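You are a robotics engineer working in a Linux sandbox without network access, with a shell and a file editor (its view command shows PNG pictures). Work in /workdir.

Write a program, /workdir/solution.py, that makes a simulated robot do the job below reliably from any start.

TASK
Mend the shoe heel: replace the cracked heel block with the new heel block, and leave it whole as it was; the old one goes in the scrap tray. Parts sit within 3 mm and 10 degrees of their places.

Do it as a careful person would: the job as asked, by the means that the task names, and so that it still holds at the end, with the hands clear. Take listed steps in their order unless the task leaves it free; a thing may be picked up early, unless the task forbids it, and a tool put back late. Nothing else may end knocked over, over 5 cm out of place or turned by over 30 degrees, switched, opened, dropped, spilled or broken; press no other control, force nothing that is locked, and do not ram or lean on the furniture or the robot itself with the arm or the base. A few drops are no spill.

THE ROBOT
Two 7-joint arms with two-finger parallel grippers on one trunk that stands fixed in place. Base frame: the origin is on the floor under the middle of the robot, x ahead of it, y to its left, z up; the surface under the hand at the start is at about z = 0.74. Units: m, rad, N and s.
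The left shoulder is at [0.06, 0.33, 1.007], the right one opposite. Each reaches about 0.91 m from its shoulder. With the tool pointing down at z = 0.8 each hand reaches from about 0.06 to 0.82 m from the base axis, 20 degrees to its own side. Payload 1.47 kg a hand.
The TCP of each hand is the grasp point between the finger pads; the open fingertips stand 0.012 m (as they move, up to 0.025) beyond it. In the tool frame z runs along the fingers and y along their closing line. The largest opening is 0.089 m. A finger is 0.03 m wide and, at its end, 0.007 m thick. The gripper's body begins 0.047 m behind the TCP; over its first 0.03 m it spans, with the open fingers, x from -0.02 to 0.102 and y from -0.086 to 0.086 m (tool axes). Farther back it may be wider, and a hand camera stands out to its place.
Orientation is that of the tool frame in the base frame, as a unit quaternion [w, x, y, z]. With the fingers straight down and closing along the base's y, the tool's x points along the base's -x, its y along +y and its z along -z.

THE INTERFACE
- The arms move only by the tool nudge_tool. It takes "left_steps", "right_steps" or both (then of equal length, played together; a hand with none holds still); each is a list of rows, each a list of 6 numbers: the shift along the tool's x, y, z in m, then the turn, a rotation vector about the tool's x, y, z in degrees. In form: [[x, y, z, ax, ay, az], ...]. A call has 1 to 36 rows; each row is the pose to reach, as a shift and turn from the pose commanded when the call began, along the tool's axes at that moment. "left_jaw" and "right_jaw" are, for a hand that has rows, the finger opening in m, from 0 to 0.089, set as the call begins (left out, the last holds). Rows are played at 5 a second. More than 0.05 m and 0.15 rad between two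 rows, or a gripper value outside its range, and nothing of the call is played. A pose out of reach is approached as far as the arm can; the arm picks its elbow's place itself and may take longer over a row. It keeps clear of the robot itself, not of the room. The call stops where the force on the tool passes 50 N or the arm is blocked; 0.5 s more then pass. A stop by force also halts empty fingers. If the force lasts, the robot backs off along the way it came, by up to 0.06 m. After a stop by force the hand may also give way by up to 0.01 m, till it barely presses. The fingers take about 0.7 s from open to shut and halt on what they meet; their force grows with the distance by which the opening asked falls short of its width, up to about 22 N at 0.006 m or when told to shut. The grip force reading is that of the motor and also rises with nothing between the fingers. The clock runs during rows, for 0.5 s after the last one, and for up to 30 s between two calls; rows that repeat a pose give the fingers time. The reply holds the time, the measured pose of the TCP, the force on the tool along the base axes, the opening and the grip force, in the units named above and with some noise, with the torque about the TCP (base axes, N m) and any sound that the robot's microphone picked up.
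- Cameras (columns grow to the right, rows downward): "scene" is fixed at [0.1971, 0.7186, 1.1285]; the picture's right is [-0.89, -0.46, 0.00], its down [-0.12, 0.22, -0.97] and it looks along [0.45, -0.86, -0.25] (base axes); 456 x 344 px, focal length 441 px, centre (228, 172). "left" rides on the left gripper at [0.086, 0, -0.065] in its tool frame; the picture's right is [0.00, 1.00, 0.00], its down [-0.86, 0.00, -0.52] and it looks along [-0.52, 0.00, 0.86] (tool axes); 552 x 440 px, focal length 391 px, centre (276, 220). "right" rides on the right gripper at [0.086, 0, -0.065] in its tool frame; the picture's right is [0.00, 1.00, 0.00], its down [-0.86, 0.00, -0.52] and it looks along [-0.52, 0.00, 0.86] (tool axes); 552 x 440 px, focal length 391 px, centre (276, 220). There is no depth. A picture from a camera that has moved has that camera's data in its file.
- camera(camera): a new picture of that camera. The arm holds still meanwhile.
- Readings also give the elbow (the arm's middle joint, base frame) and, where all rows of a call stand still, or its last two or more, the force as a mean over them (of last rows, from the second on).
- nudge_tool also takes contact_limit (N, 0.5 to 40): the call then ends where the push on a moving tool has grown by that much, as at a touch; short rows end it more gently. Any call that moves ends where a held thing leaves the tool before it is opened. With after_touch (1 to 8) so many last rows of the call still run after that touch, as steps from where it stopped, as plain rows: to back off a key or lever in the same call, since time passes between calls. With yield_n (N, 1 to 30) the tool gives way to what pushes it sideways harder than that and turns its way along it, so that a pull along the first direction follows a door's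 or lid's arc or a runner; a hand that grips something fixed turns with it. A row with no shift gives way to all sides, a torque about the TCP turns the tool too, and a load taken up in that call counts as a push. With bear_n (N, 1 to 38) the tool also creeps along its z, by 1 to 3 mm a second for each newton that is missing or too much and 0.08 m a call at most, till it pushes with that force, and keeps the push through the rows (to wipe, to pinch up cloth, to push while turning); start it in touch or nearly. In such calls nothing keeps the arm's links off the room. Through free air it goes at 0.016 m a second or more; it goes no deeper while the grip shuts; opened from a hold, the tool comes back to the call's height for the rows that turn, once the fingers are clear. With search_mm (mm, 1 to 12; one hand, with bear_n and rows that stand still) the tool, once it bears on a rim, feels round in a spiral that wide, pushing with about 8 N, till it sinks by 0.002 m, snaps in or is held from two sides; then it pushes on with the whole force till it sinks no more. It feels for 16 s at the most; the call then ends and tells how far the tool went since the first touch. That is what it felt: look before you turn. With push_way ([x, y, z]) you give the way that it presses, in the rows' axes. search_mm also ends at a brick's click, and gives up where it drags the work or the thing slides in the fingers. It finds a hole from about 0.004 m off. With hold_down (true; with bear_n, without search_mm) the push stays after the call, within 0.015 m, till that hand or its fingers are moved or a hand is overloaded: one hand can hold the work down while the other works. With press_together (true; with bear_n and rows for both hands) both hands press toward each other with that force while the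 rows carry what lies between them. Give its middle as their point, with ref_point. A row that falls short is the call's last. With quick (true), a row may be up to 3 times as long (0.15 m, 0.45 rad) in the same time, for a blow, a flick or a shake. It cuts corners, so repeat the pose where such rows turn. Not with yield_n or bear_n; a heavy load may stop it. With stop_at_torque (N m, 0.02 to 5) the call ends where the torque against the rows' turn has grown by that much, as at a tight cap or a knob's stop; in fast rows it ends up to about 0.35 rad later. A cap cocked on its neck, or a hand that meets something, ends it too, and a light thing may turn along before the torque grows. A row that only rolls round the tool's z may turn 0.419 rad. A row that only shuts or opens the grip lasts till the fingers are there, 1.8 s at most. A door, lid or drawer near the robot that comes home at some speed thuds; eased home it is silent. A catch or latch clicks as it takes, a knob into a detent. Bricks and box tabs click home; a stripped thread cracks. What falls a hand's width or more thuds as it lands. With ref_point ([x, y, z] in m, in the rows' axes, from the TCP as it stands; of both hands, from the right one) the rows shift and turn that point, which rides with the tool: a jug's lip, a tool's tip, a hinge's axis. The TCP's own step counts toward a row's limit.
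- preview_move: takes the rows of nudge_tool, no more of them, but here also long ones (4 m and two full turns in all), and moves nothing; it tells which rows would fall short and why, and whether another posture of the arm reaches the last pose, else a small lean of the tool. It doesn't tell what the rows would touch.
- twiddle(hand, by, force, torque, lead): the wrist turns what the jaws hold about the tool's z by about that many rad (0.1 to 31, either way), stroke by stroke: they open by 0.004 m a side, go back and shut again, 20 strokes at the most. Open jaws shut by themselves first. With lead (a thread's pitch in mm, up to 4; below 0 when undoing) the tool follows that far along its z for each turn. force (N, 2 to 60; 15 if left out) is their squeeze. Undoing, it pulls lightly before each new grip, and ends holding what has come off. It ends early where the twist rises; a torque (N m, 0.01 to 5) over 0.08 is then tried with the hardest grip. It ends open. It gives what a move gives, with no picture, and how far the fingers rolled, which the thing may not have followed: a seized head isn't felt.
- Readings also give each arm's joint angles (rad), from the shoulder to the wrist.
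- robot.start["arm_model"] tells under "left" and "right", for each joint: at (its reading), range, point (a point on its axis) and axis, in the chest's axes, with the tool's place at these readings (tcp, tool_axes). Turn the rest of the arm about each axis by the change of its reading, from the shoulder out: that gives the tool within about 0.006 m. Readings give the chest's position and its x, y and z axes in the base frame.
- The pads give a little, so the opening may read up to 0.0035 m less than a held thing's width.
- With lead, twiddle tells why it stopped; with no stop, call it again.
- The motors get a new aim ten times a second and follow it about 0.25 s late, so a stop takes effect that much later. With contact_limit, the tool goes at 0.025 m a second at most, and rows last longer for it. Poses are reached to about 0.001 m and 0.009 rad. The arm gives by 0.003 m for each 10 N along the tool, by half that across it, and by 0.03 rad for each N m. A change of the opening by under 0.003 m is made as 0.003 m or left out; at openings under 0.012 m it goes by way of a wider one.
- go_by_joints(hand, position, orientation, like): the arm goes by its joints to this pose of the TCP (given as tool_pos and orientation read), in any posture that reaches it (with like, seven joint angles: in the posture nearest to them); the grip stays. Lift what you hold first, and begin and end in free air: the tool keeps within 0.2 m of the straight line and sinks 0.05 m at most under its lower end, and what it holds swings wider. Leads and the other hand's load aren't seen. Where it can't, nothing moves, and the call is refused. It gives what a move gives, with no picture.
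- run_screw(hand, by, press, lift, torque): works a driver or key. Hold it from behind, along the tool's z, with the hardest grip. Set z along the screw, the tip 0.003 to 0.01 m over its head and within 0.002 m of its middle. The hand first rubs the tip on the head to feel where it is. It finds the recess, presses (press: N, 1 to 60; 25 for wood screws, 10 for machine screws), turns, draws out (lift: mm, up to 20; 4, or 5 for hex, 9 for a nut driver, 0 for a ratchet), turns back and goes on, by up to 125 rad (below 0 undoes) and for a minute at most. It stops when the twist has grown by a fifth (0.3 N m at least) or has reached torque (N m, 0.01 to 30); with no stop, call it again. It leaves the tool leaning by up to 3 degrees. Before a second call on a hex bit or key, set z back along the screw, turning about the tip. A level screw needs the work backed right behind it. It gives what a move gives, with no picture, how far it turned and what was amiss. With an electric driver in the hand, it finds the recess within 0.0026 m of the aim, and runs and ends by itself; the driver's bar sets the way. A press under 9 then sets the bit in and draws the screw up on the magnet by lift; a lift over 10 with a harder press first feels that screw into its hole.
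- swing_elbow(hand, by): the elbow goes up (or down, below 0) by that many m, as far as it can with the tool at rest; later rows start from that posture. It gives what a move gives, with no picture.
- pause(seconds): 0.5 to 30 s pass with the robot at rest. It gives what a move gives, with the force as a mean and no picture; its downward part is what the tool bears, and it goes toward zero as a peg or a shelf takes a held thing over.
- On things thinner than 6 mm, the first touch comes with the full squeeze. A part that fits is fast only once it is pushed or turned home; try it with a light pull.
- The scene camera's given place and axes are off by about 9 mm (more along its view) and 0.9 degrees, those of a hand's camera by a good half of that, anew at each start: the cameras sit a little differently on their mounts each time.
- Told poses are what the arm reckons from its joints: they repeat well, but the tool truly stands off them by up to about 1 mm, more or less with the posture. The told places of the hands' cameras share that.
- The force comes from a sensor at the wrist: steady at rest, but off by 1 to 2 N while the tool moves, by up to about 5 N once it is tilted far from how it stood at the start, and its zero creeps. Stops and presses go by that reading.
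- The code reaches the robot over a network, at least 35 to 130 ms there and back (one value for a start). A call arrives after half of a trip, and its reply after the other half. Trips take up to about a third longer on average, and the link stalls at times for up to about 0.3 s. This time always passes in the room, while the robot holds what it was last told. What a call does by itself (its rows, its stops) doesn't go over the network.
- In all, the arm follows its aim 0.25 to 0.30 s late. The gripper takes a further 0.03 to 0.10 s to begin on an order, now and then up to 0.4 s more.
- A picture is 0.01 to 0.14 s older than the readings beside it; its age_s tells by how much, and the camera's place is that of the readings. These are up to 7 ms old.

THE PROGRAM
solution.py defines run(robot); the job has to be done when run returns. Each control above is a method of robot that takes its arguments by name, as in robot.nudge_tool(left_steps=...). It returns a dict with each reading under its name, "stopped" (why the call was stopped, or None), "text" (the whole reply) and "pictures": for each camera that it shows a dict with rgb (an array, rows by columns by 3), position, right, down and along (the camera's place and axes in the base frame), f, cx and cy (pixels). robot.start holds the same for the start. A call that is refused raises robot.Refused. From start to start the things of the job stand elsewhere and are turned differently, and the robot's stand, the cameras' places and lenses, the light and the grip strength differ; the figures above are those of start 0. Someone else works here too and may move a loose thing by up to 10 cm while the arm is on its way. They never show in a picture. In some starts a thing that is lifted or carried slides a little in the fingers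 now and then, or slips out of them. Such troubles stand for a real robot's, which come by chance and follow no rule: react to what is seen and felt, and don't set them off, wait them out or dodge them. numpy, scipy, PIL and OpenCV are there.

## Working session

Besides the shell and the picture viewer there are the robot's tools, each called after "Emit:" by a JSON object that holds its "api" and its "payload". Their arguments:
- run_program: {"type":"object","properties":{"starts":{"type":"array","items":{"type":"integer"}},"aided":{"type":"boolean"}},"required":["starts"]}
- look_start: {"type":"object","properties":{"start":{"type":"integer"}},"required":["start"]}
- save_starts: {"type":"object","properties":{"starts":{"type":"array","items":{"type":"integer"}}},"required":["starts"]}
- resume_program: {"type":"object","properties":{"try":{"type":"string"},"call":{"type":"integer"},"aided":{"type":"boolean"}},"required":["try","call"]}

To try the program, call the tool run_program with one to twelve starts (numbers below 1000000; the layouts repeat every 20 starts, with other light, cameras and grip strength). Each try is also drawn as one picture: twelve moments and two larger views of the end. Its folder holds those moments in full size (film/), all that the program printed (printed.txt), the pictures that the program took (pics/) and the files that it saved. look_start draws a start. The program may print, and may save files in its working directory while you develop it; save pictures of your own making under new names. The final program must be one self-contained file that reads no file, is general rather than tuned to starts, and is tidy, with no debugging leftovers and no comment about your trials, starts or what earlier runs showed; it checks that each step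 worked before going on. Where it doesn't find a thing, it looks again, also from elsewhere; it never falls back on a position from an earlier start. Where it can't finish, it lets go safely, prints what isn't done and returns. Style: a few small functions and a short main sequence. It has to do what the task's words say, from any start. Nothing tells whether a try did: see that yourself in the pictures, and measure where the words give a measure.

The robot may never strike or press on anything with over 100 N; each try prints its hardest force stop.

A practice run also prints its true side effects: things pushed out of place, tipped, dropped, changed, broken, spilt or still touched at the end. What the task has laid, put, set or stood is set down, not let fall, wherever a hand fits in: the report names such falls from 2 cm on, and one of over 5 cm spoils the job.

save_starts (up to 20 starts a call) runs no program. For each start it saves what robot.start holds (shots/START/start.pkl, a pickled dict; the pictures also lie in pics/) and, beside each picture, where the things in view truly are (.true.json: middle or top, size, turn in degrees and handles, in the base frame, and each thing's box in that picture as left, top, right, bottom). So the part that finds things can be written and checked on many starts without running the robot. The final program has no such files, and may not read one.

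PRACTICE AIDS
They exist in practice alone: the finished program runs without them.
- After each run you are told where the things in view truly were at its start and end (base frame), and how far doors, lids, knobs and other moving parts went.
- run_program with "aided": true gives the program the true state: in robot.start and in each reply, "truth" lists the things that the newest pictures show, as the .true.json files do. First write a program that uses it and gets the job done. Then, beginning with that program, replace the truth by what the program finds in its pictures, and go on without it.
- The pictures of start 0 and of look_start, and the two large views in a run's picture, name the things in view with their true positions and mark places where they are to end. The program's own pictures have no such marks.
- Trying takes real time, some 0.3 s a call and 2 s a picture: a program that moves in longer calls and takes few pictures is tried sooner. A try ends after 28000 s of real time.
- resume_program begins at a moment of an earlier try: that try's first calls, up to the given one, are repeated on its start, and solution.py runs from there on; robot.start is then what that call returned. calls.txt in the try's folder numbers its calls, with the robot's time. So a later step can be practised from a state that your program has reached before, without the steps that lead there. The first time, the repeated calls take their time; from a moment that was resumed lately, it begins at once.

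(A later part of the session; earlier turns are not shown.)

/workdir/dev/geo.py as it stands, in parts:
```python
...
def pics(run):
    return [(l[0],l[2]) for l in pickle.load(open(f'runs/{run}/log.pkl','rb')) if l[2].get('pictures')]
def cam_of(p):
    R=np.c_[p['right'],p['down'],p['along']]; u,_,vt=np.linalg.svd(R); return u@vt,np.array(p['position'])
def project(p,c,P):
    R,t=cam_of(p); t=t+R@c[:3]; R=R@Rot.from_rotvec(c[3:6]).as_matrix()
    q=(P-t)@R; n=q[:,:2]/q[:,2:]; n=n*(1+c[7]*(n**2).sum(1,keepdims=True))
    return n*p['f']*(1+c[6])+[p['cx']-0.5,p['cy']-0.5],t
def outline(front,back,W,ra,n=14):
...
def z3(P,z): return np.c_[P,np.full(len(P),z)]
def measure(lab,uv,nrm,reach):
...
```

```bash
cd /workdir; cat > dev/cal3.py <<'E'
import sys,json; sys.path.insert(0,'dev')
from geo import *
cal=pickle.load(open('dev/cal2.pkl','rb'))
def ext(w):
    y=0.035465-(0.0888-w)/2; return np.sqrt(.055**2-y*y)-0.042039
# segments (mm): start xyz, end xyz ; y from the pad face, z from the open-finger frame
SEG=np.array([[[10,0,11],[-10,0,11]],[[-14,0,6],[-14,0,-12]],[[15,2.5,12],[15,5,12]],[[15,6.5,10],[15,6.5,-1]],[[15,8,-8],[15,8,-26]]],float)/1000
FREE=[(0,0,2),(0,1,2),(1,0,0),(1,1,0),(2,0,2),(3,0,1),(3,1,1),(4,0,1),(4,1,1)]
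NS=[7,7,4,6,7]
def fingers(d,w,sh):
    S=SEG.copy()
    for k,a in zip(FREE,d): S[k]+=a
    S[2,1,2]=S[2,0,2]; S[2:,:,0]+=sh[0]; S[:2,:,1]+=sh[1]
    P=np.vstack([s[0]+np.linspace(0,1,n)[:,None]*(s[1]-s[0]) for s,n in zip(S,NS)]); T=np.vstack([np.tile((s[1]-s[0])/np.linalg.norm(s[1]-s[0]),(n,1)) for s,n in zip(S,NS)])
    P=P+[0,w/2,ext(w)]; return np.vstack([P,P*[1,-1,1]]),np.vstack([T,T*[1,-1,1]]),S
runs=list(cal); D=[]
for run in runs:
    ps=[p for t,p in pics(run) if t=='tip_on'][:(5 if run.endswith('t0') else 6 if run.endswith('t8') else 8)]
    D.append([(r['pictures']['left'],r['tool'],cv2.cvtColor(r['pictures']['left']['rgb'].astype(np.float32)/255,cv2.COLOR_RGB2Lab)) for r in ps])
G=14
x=np.r_[np.zeros(11),.0214,.0406,.02,np.concatenate([cal[r] for r in runs])]; xi=x.copy()
def tip(g,c,campos):
    p2,t2,n2=outline(g[11],-g[11],g[12],g[13])
    R=Rot.from_euler('z',c[9]).as_matrix(); o=np.r_[c[7:9],0]
    top=z3(p2,.896)@R.T+o; n=z3(n2,0)@R.T; d=campos-top; d/=np.linalg.norm(d,axis=1,keepdims=True); f=(d*n).sum(1)
    P=top.copy(); P[f>0,2]=.885
    return P,z3(t2,0)@R.T,np.abs(f)>.05
NOM=dict(position=np.array([0.086,0,-0.065]),right=np.array([0,1.,0]),down=np.array([-.8562,0,-.5166]),along=np.array([-.5166,0,.8562]),f=390.6,cx=276,cy=220)
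rel=[(np.r_[t[1].T@(p['position']-t[0]),t[1].T@p['along']]) for d in D for p,t,_ in d]; print(np.mean(rel,0),np.std(rel,0))
m=np.mean(rel,0); NOM['position']=m[:3]; NOM['along']=m[3:]/np.linalg.norm(m[3:]); NOM['down']=np.cross(NOM['along'],NOM['right'])
def both(g,c,p,tool):
    cc=np.r_[c[:7],0]; P,T,V=tip(g,c,cam_of(p)[1]); F,FT,_=fingers(g[:9],float(tool[2]),g[9:11])
    a=np.vstack([project(p,cc,P)[0],project(NOM,cc,F)[0]]); b=np.vstack([project(p,cc,P+1e-4*T)[0],project(NOM,cc,F+1e-4*FT)[0]])
    return a,b,np.r_[V,np.ones(len(F),bool)],len(P)
for it,reach in enumerate([8,6,4,3,2,2]):
    M=[]
    for k,d in enumerate(D):
        c=x[G+10*k:G+10*k+10]
        for p,tool,lab in d:
            uv,b,V,n0=both(x[:G],c,p,tool); tt=b-uv; tt/=np.linalg.norm(tt,axis=1,keepdims=True); n=np.c_[-tt[:,1],tt[:,0]]
            off,g=measure(lab,uv,n,reach); V&=(uv[:,1]<436)&(uv[:,0]>3)&(uv[:,0]<548)
            if tool[2]<0.03: V[n0:]=False
            M.append((k,p,tool,uv+off[:,None]*n,n,V*np.clip(g/8,0,1)))
    def block(x,k):
        return np.concatenate([((both(x[:G],x[G+10*k:G+10*k+10],p,tool)[0]-m)*n).sum(1)*w for kk,p,tool,m,n,w in M if kk==k])
    sig=np.r_[[.005]*9,.002,.002,[.001]*3,np.tile(np.r_[[.01]*6,.02 if it>1 else 1e-4,.002,.002,.02],len(D))]
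    for _ in range(3):
        H=np.diag(1/sig**2); b=(x-xi)/sig**2; rs=[]
        for k in range(len(D)):
            idx=np.r_[np.arange(G),G+10*k+np.arange(10)]; r=block(x,k); J=[]
            for j in idx:
                y=x.copy(); y[j]+=1e-6; J.append((block(y,k)-r)/1e-6)
            J=np.array(J).T; w=1/(1+(r/(0.2*reach))**2); H[np.ix_(idx,idx)]+=J.T@(J*w[:,None]); b[idx]+=J.T@(w*r); rs.append(r)
        x=x-np.linalg.solve(H,b)
    r=np.concatenate(rs); print(reach,np.median(abs(r[r!=0])))
print(np.round(fingers(x[:9],.0888,x[9:11])[2]*1000,2).tolist(),x[9:G]*1000)
for k,r in enumerate(runs): print(r,np.round(x[G+10*k:G+10*k+7]*1000,1),np.round(x[G+10*k+7:G+10*k+10]*1000,1))
pickle.dump((runs,x),open('dev/cal3.pkl','wb'))
ims=[]
for k,j in [(0,0),(3,1),(4,2),(6,4)]:
    p,tool,lab=D[k][j]; uv,_,V,n0=both(x[:G],x[G+10*k:G+10*k+10],p,tool); im=cv2.resize(p['rgb'][270:],None,fx=2.5,fy=2.5,interpolation=cv2.INTER_CUBIC)
    for q in uv[n0:]: cv2.circle(im,tuple((((q-[0,270]+.5)*2.5-.5)*16).astype(int)),24,(0,255,255),-1,16,4)
    ims.append(im)
cv2.imwrite('pics/m.png',np.vstack(ims)[...,::-1])
E
time python3 dev/cal3.py
```

```text
[ 8.59590550e-02 -5.63312779e-05 -6.45769509e-02 -5.17160349e-01
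 -4.18772060e-05  8.55882516e-01] [0.00063196 0.00071307 0.00025293 0.00100007 0.00101314 0.00060322]
8 0.32100986047351526
6 0.2685832585310868
4 0.2470508867557033
3 0.24961045231411566
2 0.23900856945416982
2 0.23763580239813434
[[[10.0, 0.21, 10.72], [-10.0, 0.21, 10.57]], [[-14.61, 0.21, 6.0], [-14.65, 0.21, -12.0]], [[15.69, 2.5, 9.69], [15.69, 5.0, 9.69]], [[15.69, 6.98, 10.0], [15.69, 7.14, -1.0]], [[15.69, 8.07, -8.0], [15.69, 9.43, -26.0]]] [ 0.69010089  0.20884511 21.35130988 40.39691251 19.84016789]
004_start8 [ 0.1 -1.4  4.5 -0.4  3.6 -5.   7.1] [  542.7    75.1 -1277.6]
005_start0 [-3.6 -3.3 -8.8  5.3 -0.8  8.5  1.6] [  534.4  -120.7 -1534.1]
005_start1 [ -3.5   0.4  -2.5 -11.2  11.8   4.3  -4.3] [  531.     60.7 -1827.8]
005_start2 [-1.8 -1.9 -0.5  6.2  1.  -1.3 -7.3] [  601.     71.  -1315.6]
005_start4 [  6.8  -3.4   3.7 -14.2  -7.7  -0.  -15.8] [ 636.8  195.5 -975.7]
005_start5 [-2.7  3.1 -3.   0.7  1.9  1.   2.6] [  534.5   122.5 -2006.3]
005_start7 [-0.2 -1.1  9.6  2.2  9.9  5.2 -5.2] [  486.2    25.3 -2017.2]
005_start11 [ 0.   1.7  5.2 -0.1  1.2  7.4 -7.2] [  649.5   130.6 -1599.4]
005_start13 [ -0.9   0.5   3.  -10.8  -9.9   5.4 -11. ] [  529.2    39.7 -1361.9]
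real	0m18.481s
user	0m18.503s
sys	0m0.227s
```

View /workdir/pics/m.png

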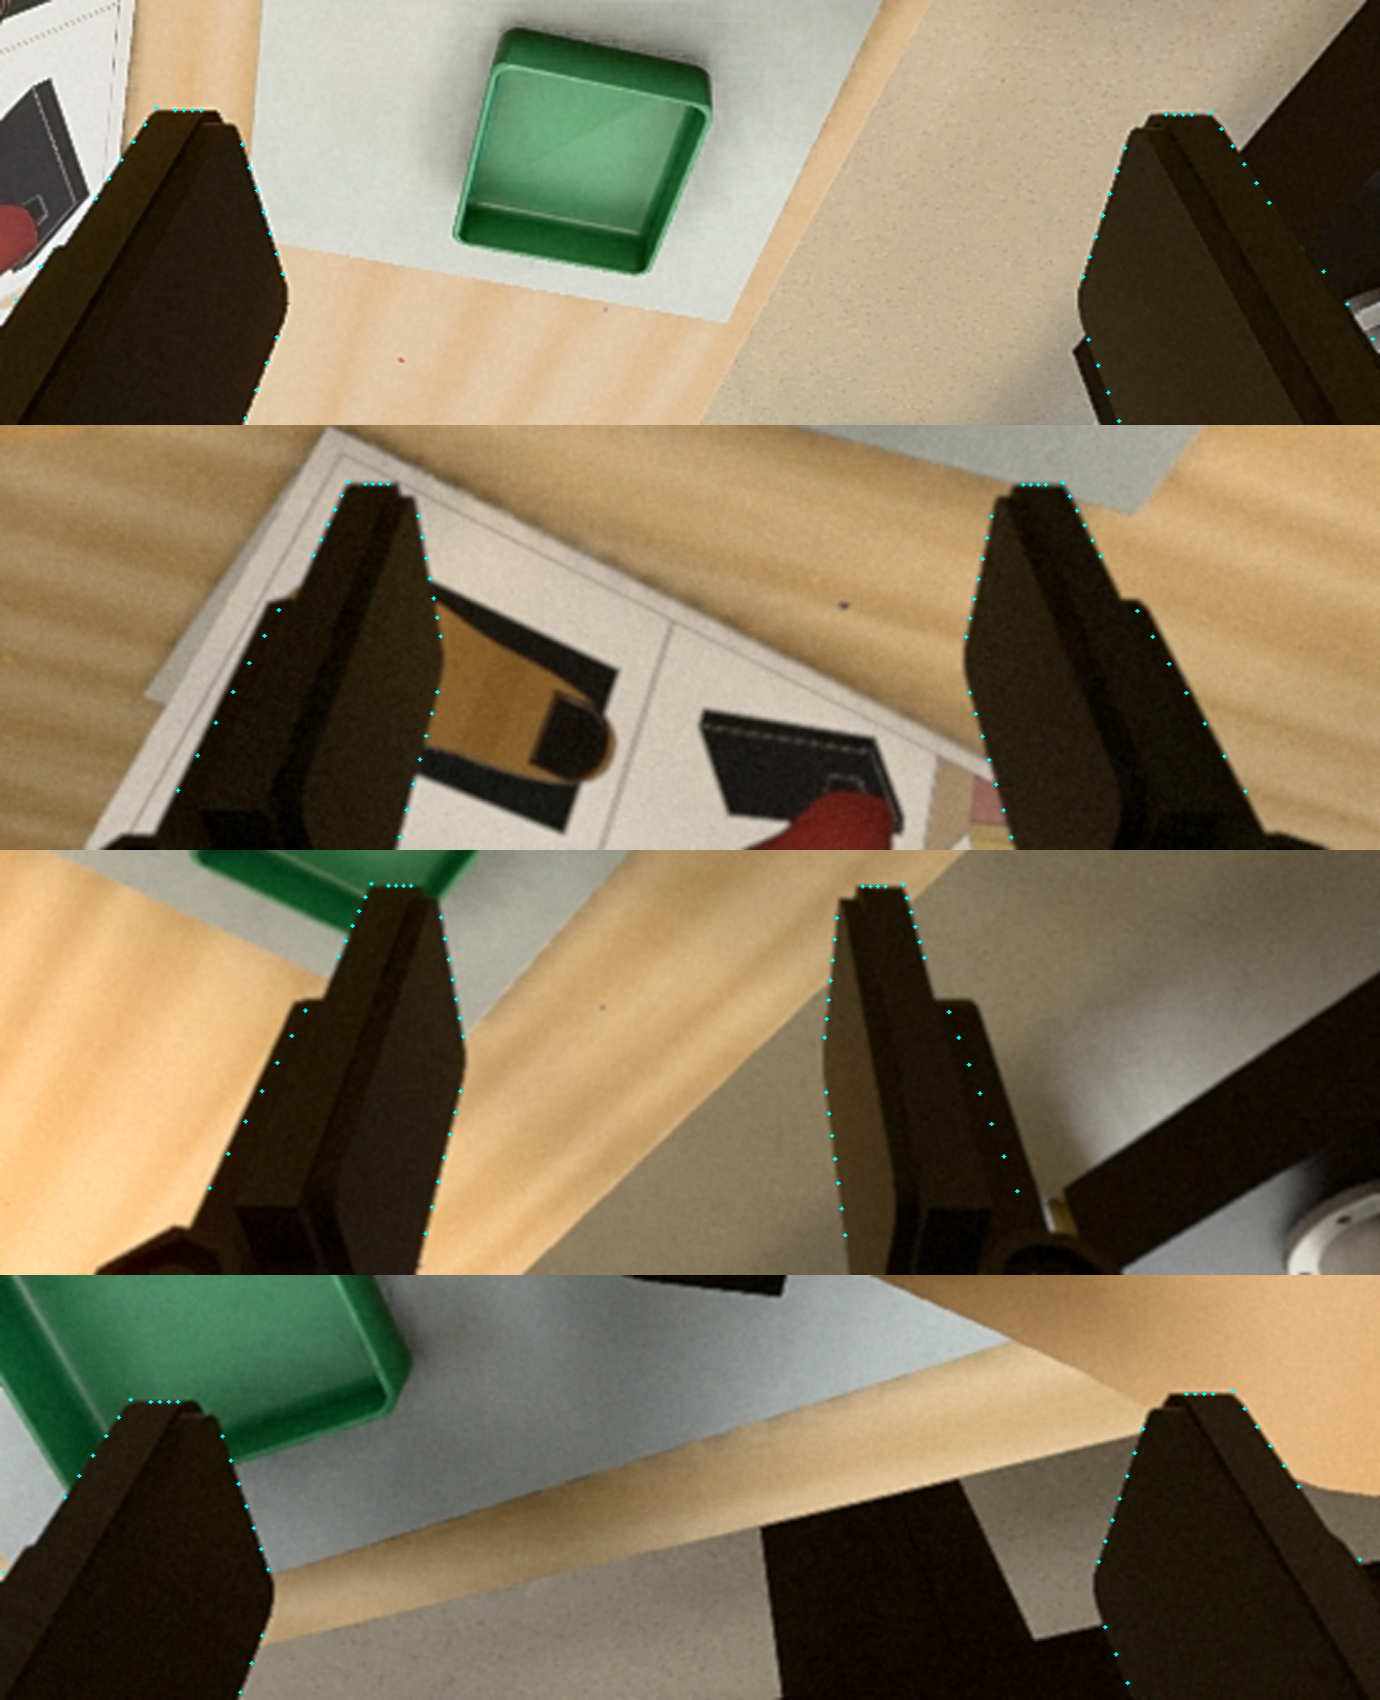

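```bash
cd /workdir; python3 - <<'E'
s=open('dev/cal3.py').read()
s=s.replace("[[15,8,-8],[15,8,-26]]]","[[11,12,-10],[11,12,-26]]]").replace("[[15,6.5,10],[15,6.5,-1]]","[[15.7,7,7],[15.7,7,-2]]").replace("[[15,2.5,12],[15,5,12]]","[[15.7,2.5,9.7],[15.7,5,9.7]]")
s=s.replace("S[2:,:,0]+=sh[0];","S[2:4,:,0]+=sh[0]; S[4,:,0]+=sh[2];").replace("g[9:11]","np.r_[g[9:11],g[14]]").replace("x[9:11]","np.r_[x[9:11],x[14]]").replace("G=14","G=15").replace(".0406,.02,np",".0406,.02,0,np").replace("[.001]*3,np.tile","[.001]*3,.005,np.tile")
s=s.replace("def both(g,c,p,tool):","""for d in D:
    rel=np.array([(np.r_[t[1].T@(p['position']-t[0]),t[1].T@p['along'],t[1].T@p['right']]) for p,t,_ in d]); m=rel.mean(0); print(np.round(m*1000,1),np.round(rel.std(0)[:3]*1000,2))
    for p,t,_ in d: p['nom']=dict(NOM,position=m[:3],along=m[3:6],right=m[6:9],down=np.cross(m[3:6],m[6:9]))
def both(g,c,p,tool):
    NOM=p['nom']""").replace("[8,6,4,3,2,2]","[10,8,6,4,3,2,2]")
open('dev/cal3.py','w').write(s)
E
python3 dev/cal3.py
```

```text
[ 8.59590550e-02 -5.63312779e-05 -6.45769509e-02 -5.17160349e-01
 -4.18772060e-05  8.55882516e-01] [0.00063196 0.00071307 0.00025293 0.00100007 0.00101314 0.00060322]
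[ 8.590e+01 -3.000e-01 -6.460e+01 -5.155e+02 -3.000e-01  8.568e+02
  2.000e-01  1.000e+03  5.000e-01] [0.49 0.55 0.34]
[ 8.610e+01  2.000e-01 -6.460e+01 -5.173e+02 -1.000e-01  8.558e+02
 -5.000e-01  1.000e+03 -1.000e-01] [0.68 0.77 0.12]
[ 8.60e+01  6.00e-01 -6.45e+01 -5.17e+02 -5.00e-01  8.56e+02 -5.00e-01
  1.00e+03  3.00e-01] [0.58 0.51 0.18]
[ 8.59e+01  3.00e-01 -6.46e+01 -5.17e+02 -4.00e-01  8.56e+02 -3.00e-01
  1.00e+03  3.00e-01] [0.69 0.73 0.18]
[ 8.590e+01  1.000e-01 -6.470e+01 -5.173e+02  3.000e-01  8.558e+02
  1.400e+00  1.000e+03  5.000e-01] [0.7  0.68 0.24]
[ 8.570e+01 -2.000e-01 -6.450e+01 -5.177e+02  1.000e-01  8.556e+02
 -2.000e-01  1.000e+03 -2.000e-01] [0.5  0.6  0.32]
[ 8.590e+01 -5.000e-01 -6.460e+01 -5.175e+02  3.000e-01  8.556e+02
 -5.000e-01  1.000e+03 -7.000e-01] [0.58 0.43 0.23]
[ 8.640e+01 -5.000e-01 -6.450e+01 -5.176e+02  8.000e-01  8.556e+02
 -4.000e-01  1.000e+03 -1.100e+00] [0.62 0.49 0.14]
[ 8.590e+01 -2.000e-01 -6.460e+01 -5.173e+02 -6.000e-01  8.558e+02
  2.000e-01  1.000e+03  8.000e-01] [0.55 0.73 0.34]
10 0.272062617847613
8 0.2649147217951821
6 0.2617358851255881
4 0.2539256761715971
3 0.24499333676292478
2 0.23575607717675845
2 0.23486722366885118
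[[[10.0, 0.21, 10.25], [-10.0, 0.21, 10.08]], [[-14.36, 0.21, 6.0], [-14.42, 0.21, -12.0]], [[16.12, 2.5, 9.02], [16.12, 5.0, 9.02]], [[16.12, 6.97, 7.0], [16.12, 6.98, -2.0]], [[8.08, 13.93, -10.0], [8.08, 13.99, -26.0]]] [ 0.41537693  0.21280398 21.44323177 40.58197873 19.96600975 -2.91815268]
004_start8 [ 0.9 -1.   4.4  2.2 -0.2 -3.7  1.8] [  542.7    75.1 -1280.5]
005_start0 [-4.1 -2.9 -8.7  7.2  1.4  8.  -4.2] [  534.4  -120.6 -1535. ]
005_start1 [ -4.6   0.5  -2.2 -11.4  16.4   4.  -12.1] [  531.4    60.9 -1826.5]
005_start2 [-2.6 -1.8 -0.8  6.8  5.  -1.7 -9. ] [  601.1    71.  -1310.4]
005_start4 [  6.3  -3.6   3.  -15.6  -5.3   1.5 -12.8] [ 636.9  195.5 -971.5]
005_start5 [-2.4  2.7 -2.9 -0.7  0.4  0.8 -3.8] [  534.4   122.4 -2008.4]
005_start7 [ 0.5 -1.1  9.3  2.5  6.6  4.6 -8. ] [  486.1    25.3 -2020.3]
005_start11 [ 0.7  2.3  5.   3.2 -1.3  6.6 -9.6] [  649.3   130.8 -1603.7]
005_start13 [ -0.4   0.4   2.8 -11.5 -12.1   6.  -14.1] [  529.2    39.7 -1363.1]
```

```bash
cd /workdir; python3 - <<'E'
import sys; sys.path.insert(0,'dev')
from geo import *
np.set_printoptions(suppress=True,linewidth=200)
for t,r in pics('004_start8')[:26]:
    p=r['pictures']['left']; tp,tR,w=r['tool']
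    d=p['position']-(tp+tR@[.086,0,-.0646]); R,_=cam_of(p); M=tR.T@R
    print(t,np.round(d*1000,1),np.round(Rot.from_matrix(M@np.array([[0,1,0],[-.8558,0,-.5173],[-.5173,0,.8558]])).as_rotvec()*1000,1),p['age_s'])
print(r['text'],r['taken'])
s=open('dev/cal3.py').read()
s=s.replace("    for p,t,_ in d: p['nom']=dict(NOM,position=m[:3],along=m[3:6],right=m[6:9],down=np.cross(m[3:6],m[6:9]))","""    for p,t,_ in d:
        p['nom']=NOM
        if sys.argv[1]=='tool': p['position']=t[0]+t[1]@NOM['position']""").replace("; print(np.round(m*1000,1),np.round(rel.std(0)[:3]*1000,2))","")
s=s.replace("print(reach,np.median(abs(r[r!=0])))","rr=np.concatenate([((both(x[:G],x[G+10*k:G+10*k+10],p,tool)[0]-m)*n).sum(1)[:56][w[:56]>.5] for k,p,tool,m,n,w in M]); print(reach,np.median(abs(r[r!=0])),np.median(abs(rr)))")
open('dev/cal3.py','w').write(s)
E
python3 dev/cal3.py tool | tail -12; python3 dev/cal3.py cam | tail -12
```

```text
tip_on [-0.   0.4 -0.3] [0.3 2.6 0.3] 0.029
tip_on [0.3 0.7 0.2] [-0.6  3.   1.7] 0.053
tip_on [-0.3  1.3  0.1] [-2.2  1.9  0.4] 0.054
tip_on [-0.6  0.4 -0.2] [ 1.7 -0.1 -1.5] 0.057
tip_on [-0.2  0.9  0.3] [ 1.8  2.9 -0.8] 0.03
tip_on [-0.   0.5 -0.2] [ 2.   1.9 -1.2] 0.033
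tip_grip [ 0.1  0.5 -0. ] [ 1.9  1.7 -0.8] 0.035
tip_hand [-0.1  0.6  0.2] [ 2.   1.9 -0.7] 0.027
tip_set [-0.1  0.5 -0.1] [0.1 2.2 0.2] 0.047
tip_park [-0.2  0.6 -0.5] [1.7 0.6 0.3] 0.028
tip_park [-0.2  0.6  0.2] [-0.4  2.3  0.1] 0.052
tip_park [-0.1  0.9 -0. ] [1.3 0.8 1.2] 0.042
band_on [-0.4  0.6 -0. ] [ 2.1 -0.3  0.4] 0.052
band_on [0.  0.7 0.2] [-0.2  2.2  0.9] 0.043
band_grip [-0.1  0.8  0.1] [ 1.   2.7 -0.5] 0.042
band_hand [ 0.   0.4 -0.2] [ 1.   2.9 -0.2] 0.053
band_set [-0.1  0.7  0. ] [ 1.8  3.4 -0.5] 0.045
band_park [-0.2  0.5  0.3] [ 1.6  3.5 -1.1] 0.025
band_park [-0.1  0.9 -0.2] [-1.   2.1 -0.2] 0.049
band_park [-0.2  0.8  0.1] [ 3.1  2.1 -1.8] 0.05
old_on [0.1 0.7 0. ] [ 1.7  1.5 -0.3] 0.045
old_on [ 0.2  0.8 -0.3] [-1.1  0.8  0.8] 0.026
old_grip [-0.3  0.4 -0.3] [1.  0.4 0.2] 0.044
old_hand [-0.3  0.5 -0.1] [1.5 1.  0.4] 0.029
post [0.  0.6 0.2] [ 1.7  2.7 -1.3] 0.053
old_set [ 0.   0.8 -0.2] [ 2.2  0.4 -2.1] 0.048
taken 
2 0.2028553346019385 0.31295797054104646
2 0.19906093000551828 0.31266921851694124
[[[10.0, 0.21, 10.06], [-10.0, 0.21, 9.86]], [[-13.73, 0.21, 6.0], [-13.79, 0.21, -12.0]], [[16.74, 2.5, 8.83], [16.74, 5.0, 8.83]], [[16.74, 6.96, 7.0], [16.74, 6.97, -2.0]], [[8.7, 13.93, -10.0], [8.7, 14.0, -26.0]]] [ 1.04436587  0.20885748 21.49086826 40.66239987 19.97929909 -2.29791532]
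004_start8 [ 0.4 -1.6  4.1  1.2  1.6 -4.5 -0. ] [  543.1    74.3 -1279.2]
005_start0 [-3.6 -3.7 -9.3  4.7 -0.8  8.5 -2.6] [  535.2  -121.4 -1532.5]
005_start1 [ -3.6  -0.1  -2.6 -12.1  12.7   4.4 -12.5] [  531.8    60.1 -1827.5]
005_start2 [ -1.9  -2.4  -1.1   5.2   1.4  -1.7 -10.8] [  602.     70.4 -1313.9]
005_start4 [  6.7  -4.    2.3 -16.3  -7.2  -0.2 -11.3] [ 637.9  195.  -975.1]
005_start5 [-2.8  2.5 -3.  -1.1  2.7  0.7 -5.1] [  533.9   121.7 -2004.5]
005_start7 [-0.2 -1.6  9.1  1.1 10.   5.4 -9.9] [  485.5    24.9 -2017.3]
005_start11 [-0.1  1.3  4.1  0.5  2.1  7.3 -6.2] [  648.5   130.3 -1597.6]
005_start13 [ -1.    0.    2.4 -11.8  -9.    5.3 -13.9] [  529.     38.7 -1362.6]
2 0.20243556825517017 0.3263363384075789
2 0.20239567084770224 0.3236723842990993
[[[10.0, 0.22, 10.4], [-10.0, 0.22, 10.22]], [[-14.43, 0.22, 6.0], [-14.5, 0.22, -12.0]], [[16.06, 2.5, 9.16], [16.06, 5.0, 9.16]], [[16.06, 6.97, 7.0], [16.06, 6.99, -2.0]], [[8.01, 13.94, -10.0], [8.01, 14.0, -26.0]]] [ 0.36200308  0.22176514 21.43914795 40.55425142 19.91647763 -2.99055547]
004_start8 [ 0.1 -1.3  4.6  0.4  3.7 -5.   1.5] [  542.7    75.1 -1278.1]
005_start0 [-3.6 -3.2 -8.6  5.8 -0.9  8.6 -3.6] [  534.4  -120.7 -1533.8]
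005_start1 [ -3.5   0.4  -2.3 -10.8  11.8   4.5  -9.9] [  531.     60.7 -1827.4]
005_start2 [ -1.9  -1.8  -0.6   6.5   1.4  -1.4 -10.4] [  601.     71.  -1315.4]
005_start4 [  6.7  -3.5   3.2 -14.8  -7.2   0.1 -14.9] [ 636.8  195.5 -974.8]
005_start5 [-2.7  3.1 -2.5  1.   2.   1.  -4.7] [  534.4   122.5 -2006.5]
005_start7 [-0.2 -1.1  9.4  2.2 10.   5.3 -7. ] [  486.2    25.3 -2016.9]
005_start11 [ 0.   1.6  5.  -0.3  1.2  7.5 -8.8] [  649.5   130.6 -1599.5]
005_start13 [ -0.9   0.5   3.  -10.7  -9.9   5.4 -14.3] [  529.2    39.7 -1362. ]
```

```bash
cd /workdir; python3 - <<'E'
import sys; sys.path.insert(0,'dev')
from geo import *
rows=[]
for s in [0,1,4,11,13]:
    ps=pics(f'005_start{s}'); g=lambda i:list(ps[i][1]['pictures'].values())[0]['rgb']
    rows.append(np.hstack([cv2.resize(g(i),(400,320),interpolation=cv2.INTER_AREA) for i in (1,2,0)]+[cv2.resize(g(i)[120:320,150:400],(400,320)) for i in (12,14)]))
cv2.imwrite('pics/m.png',np.vstack(rows)[...,::-1])
E
```

```text
(no output)
```

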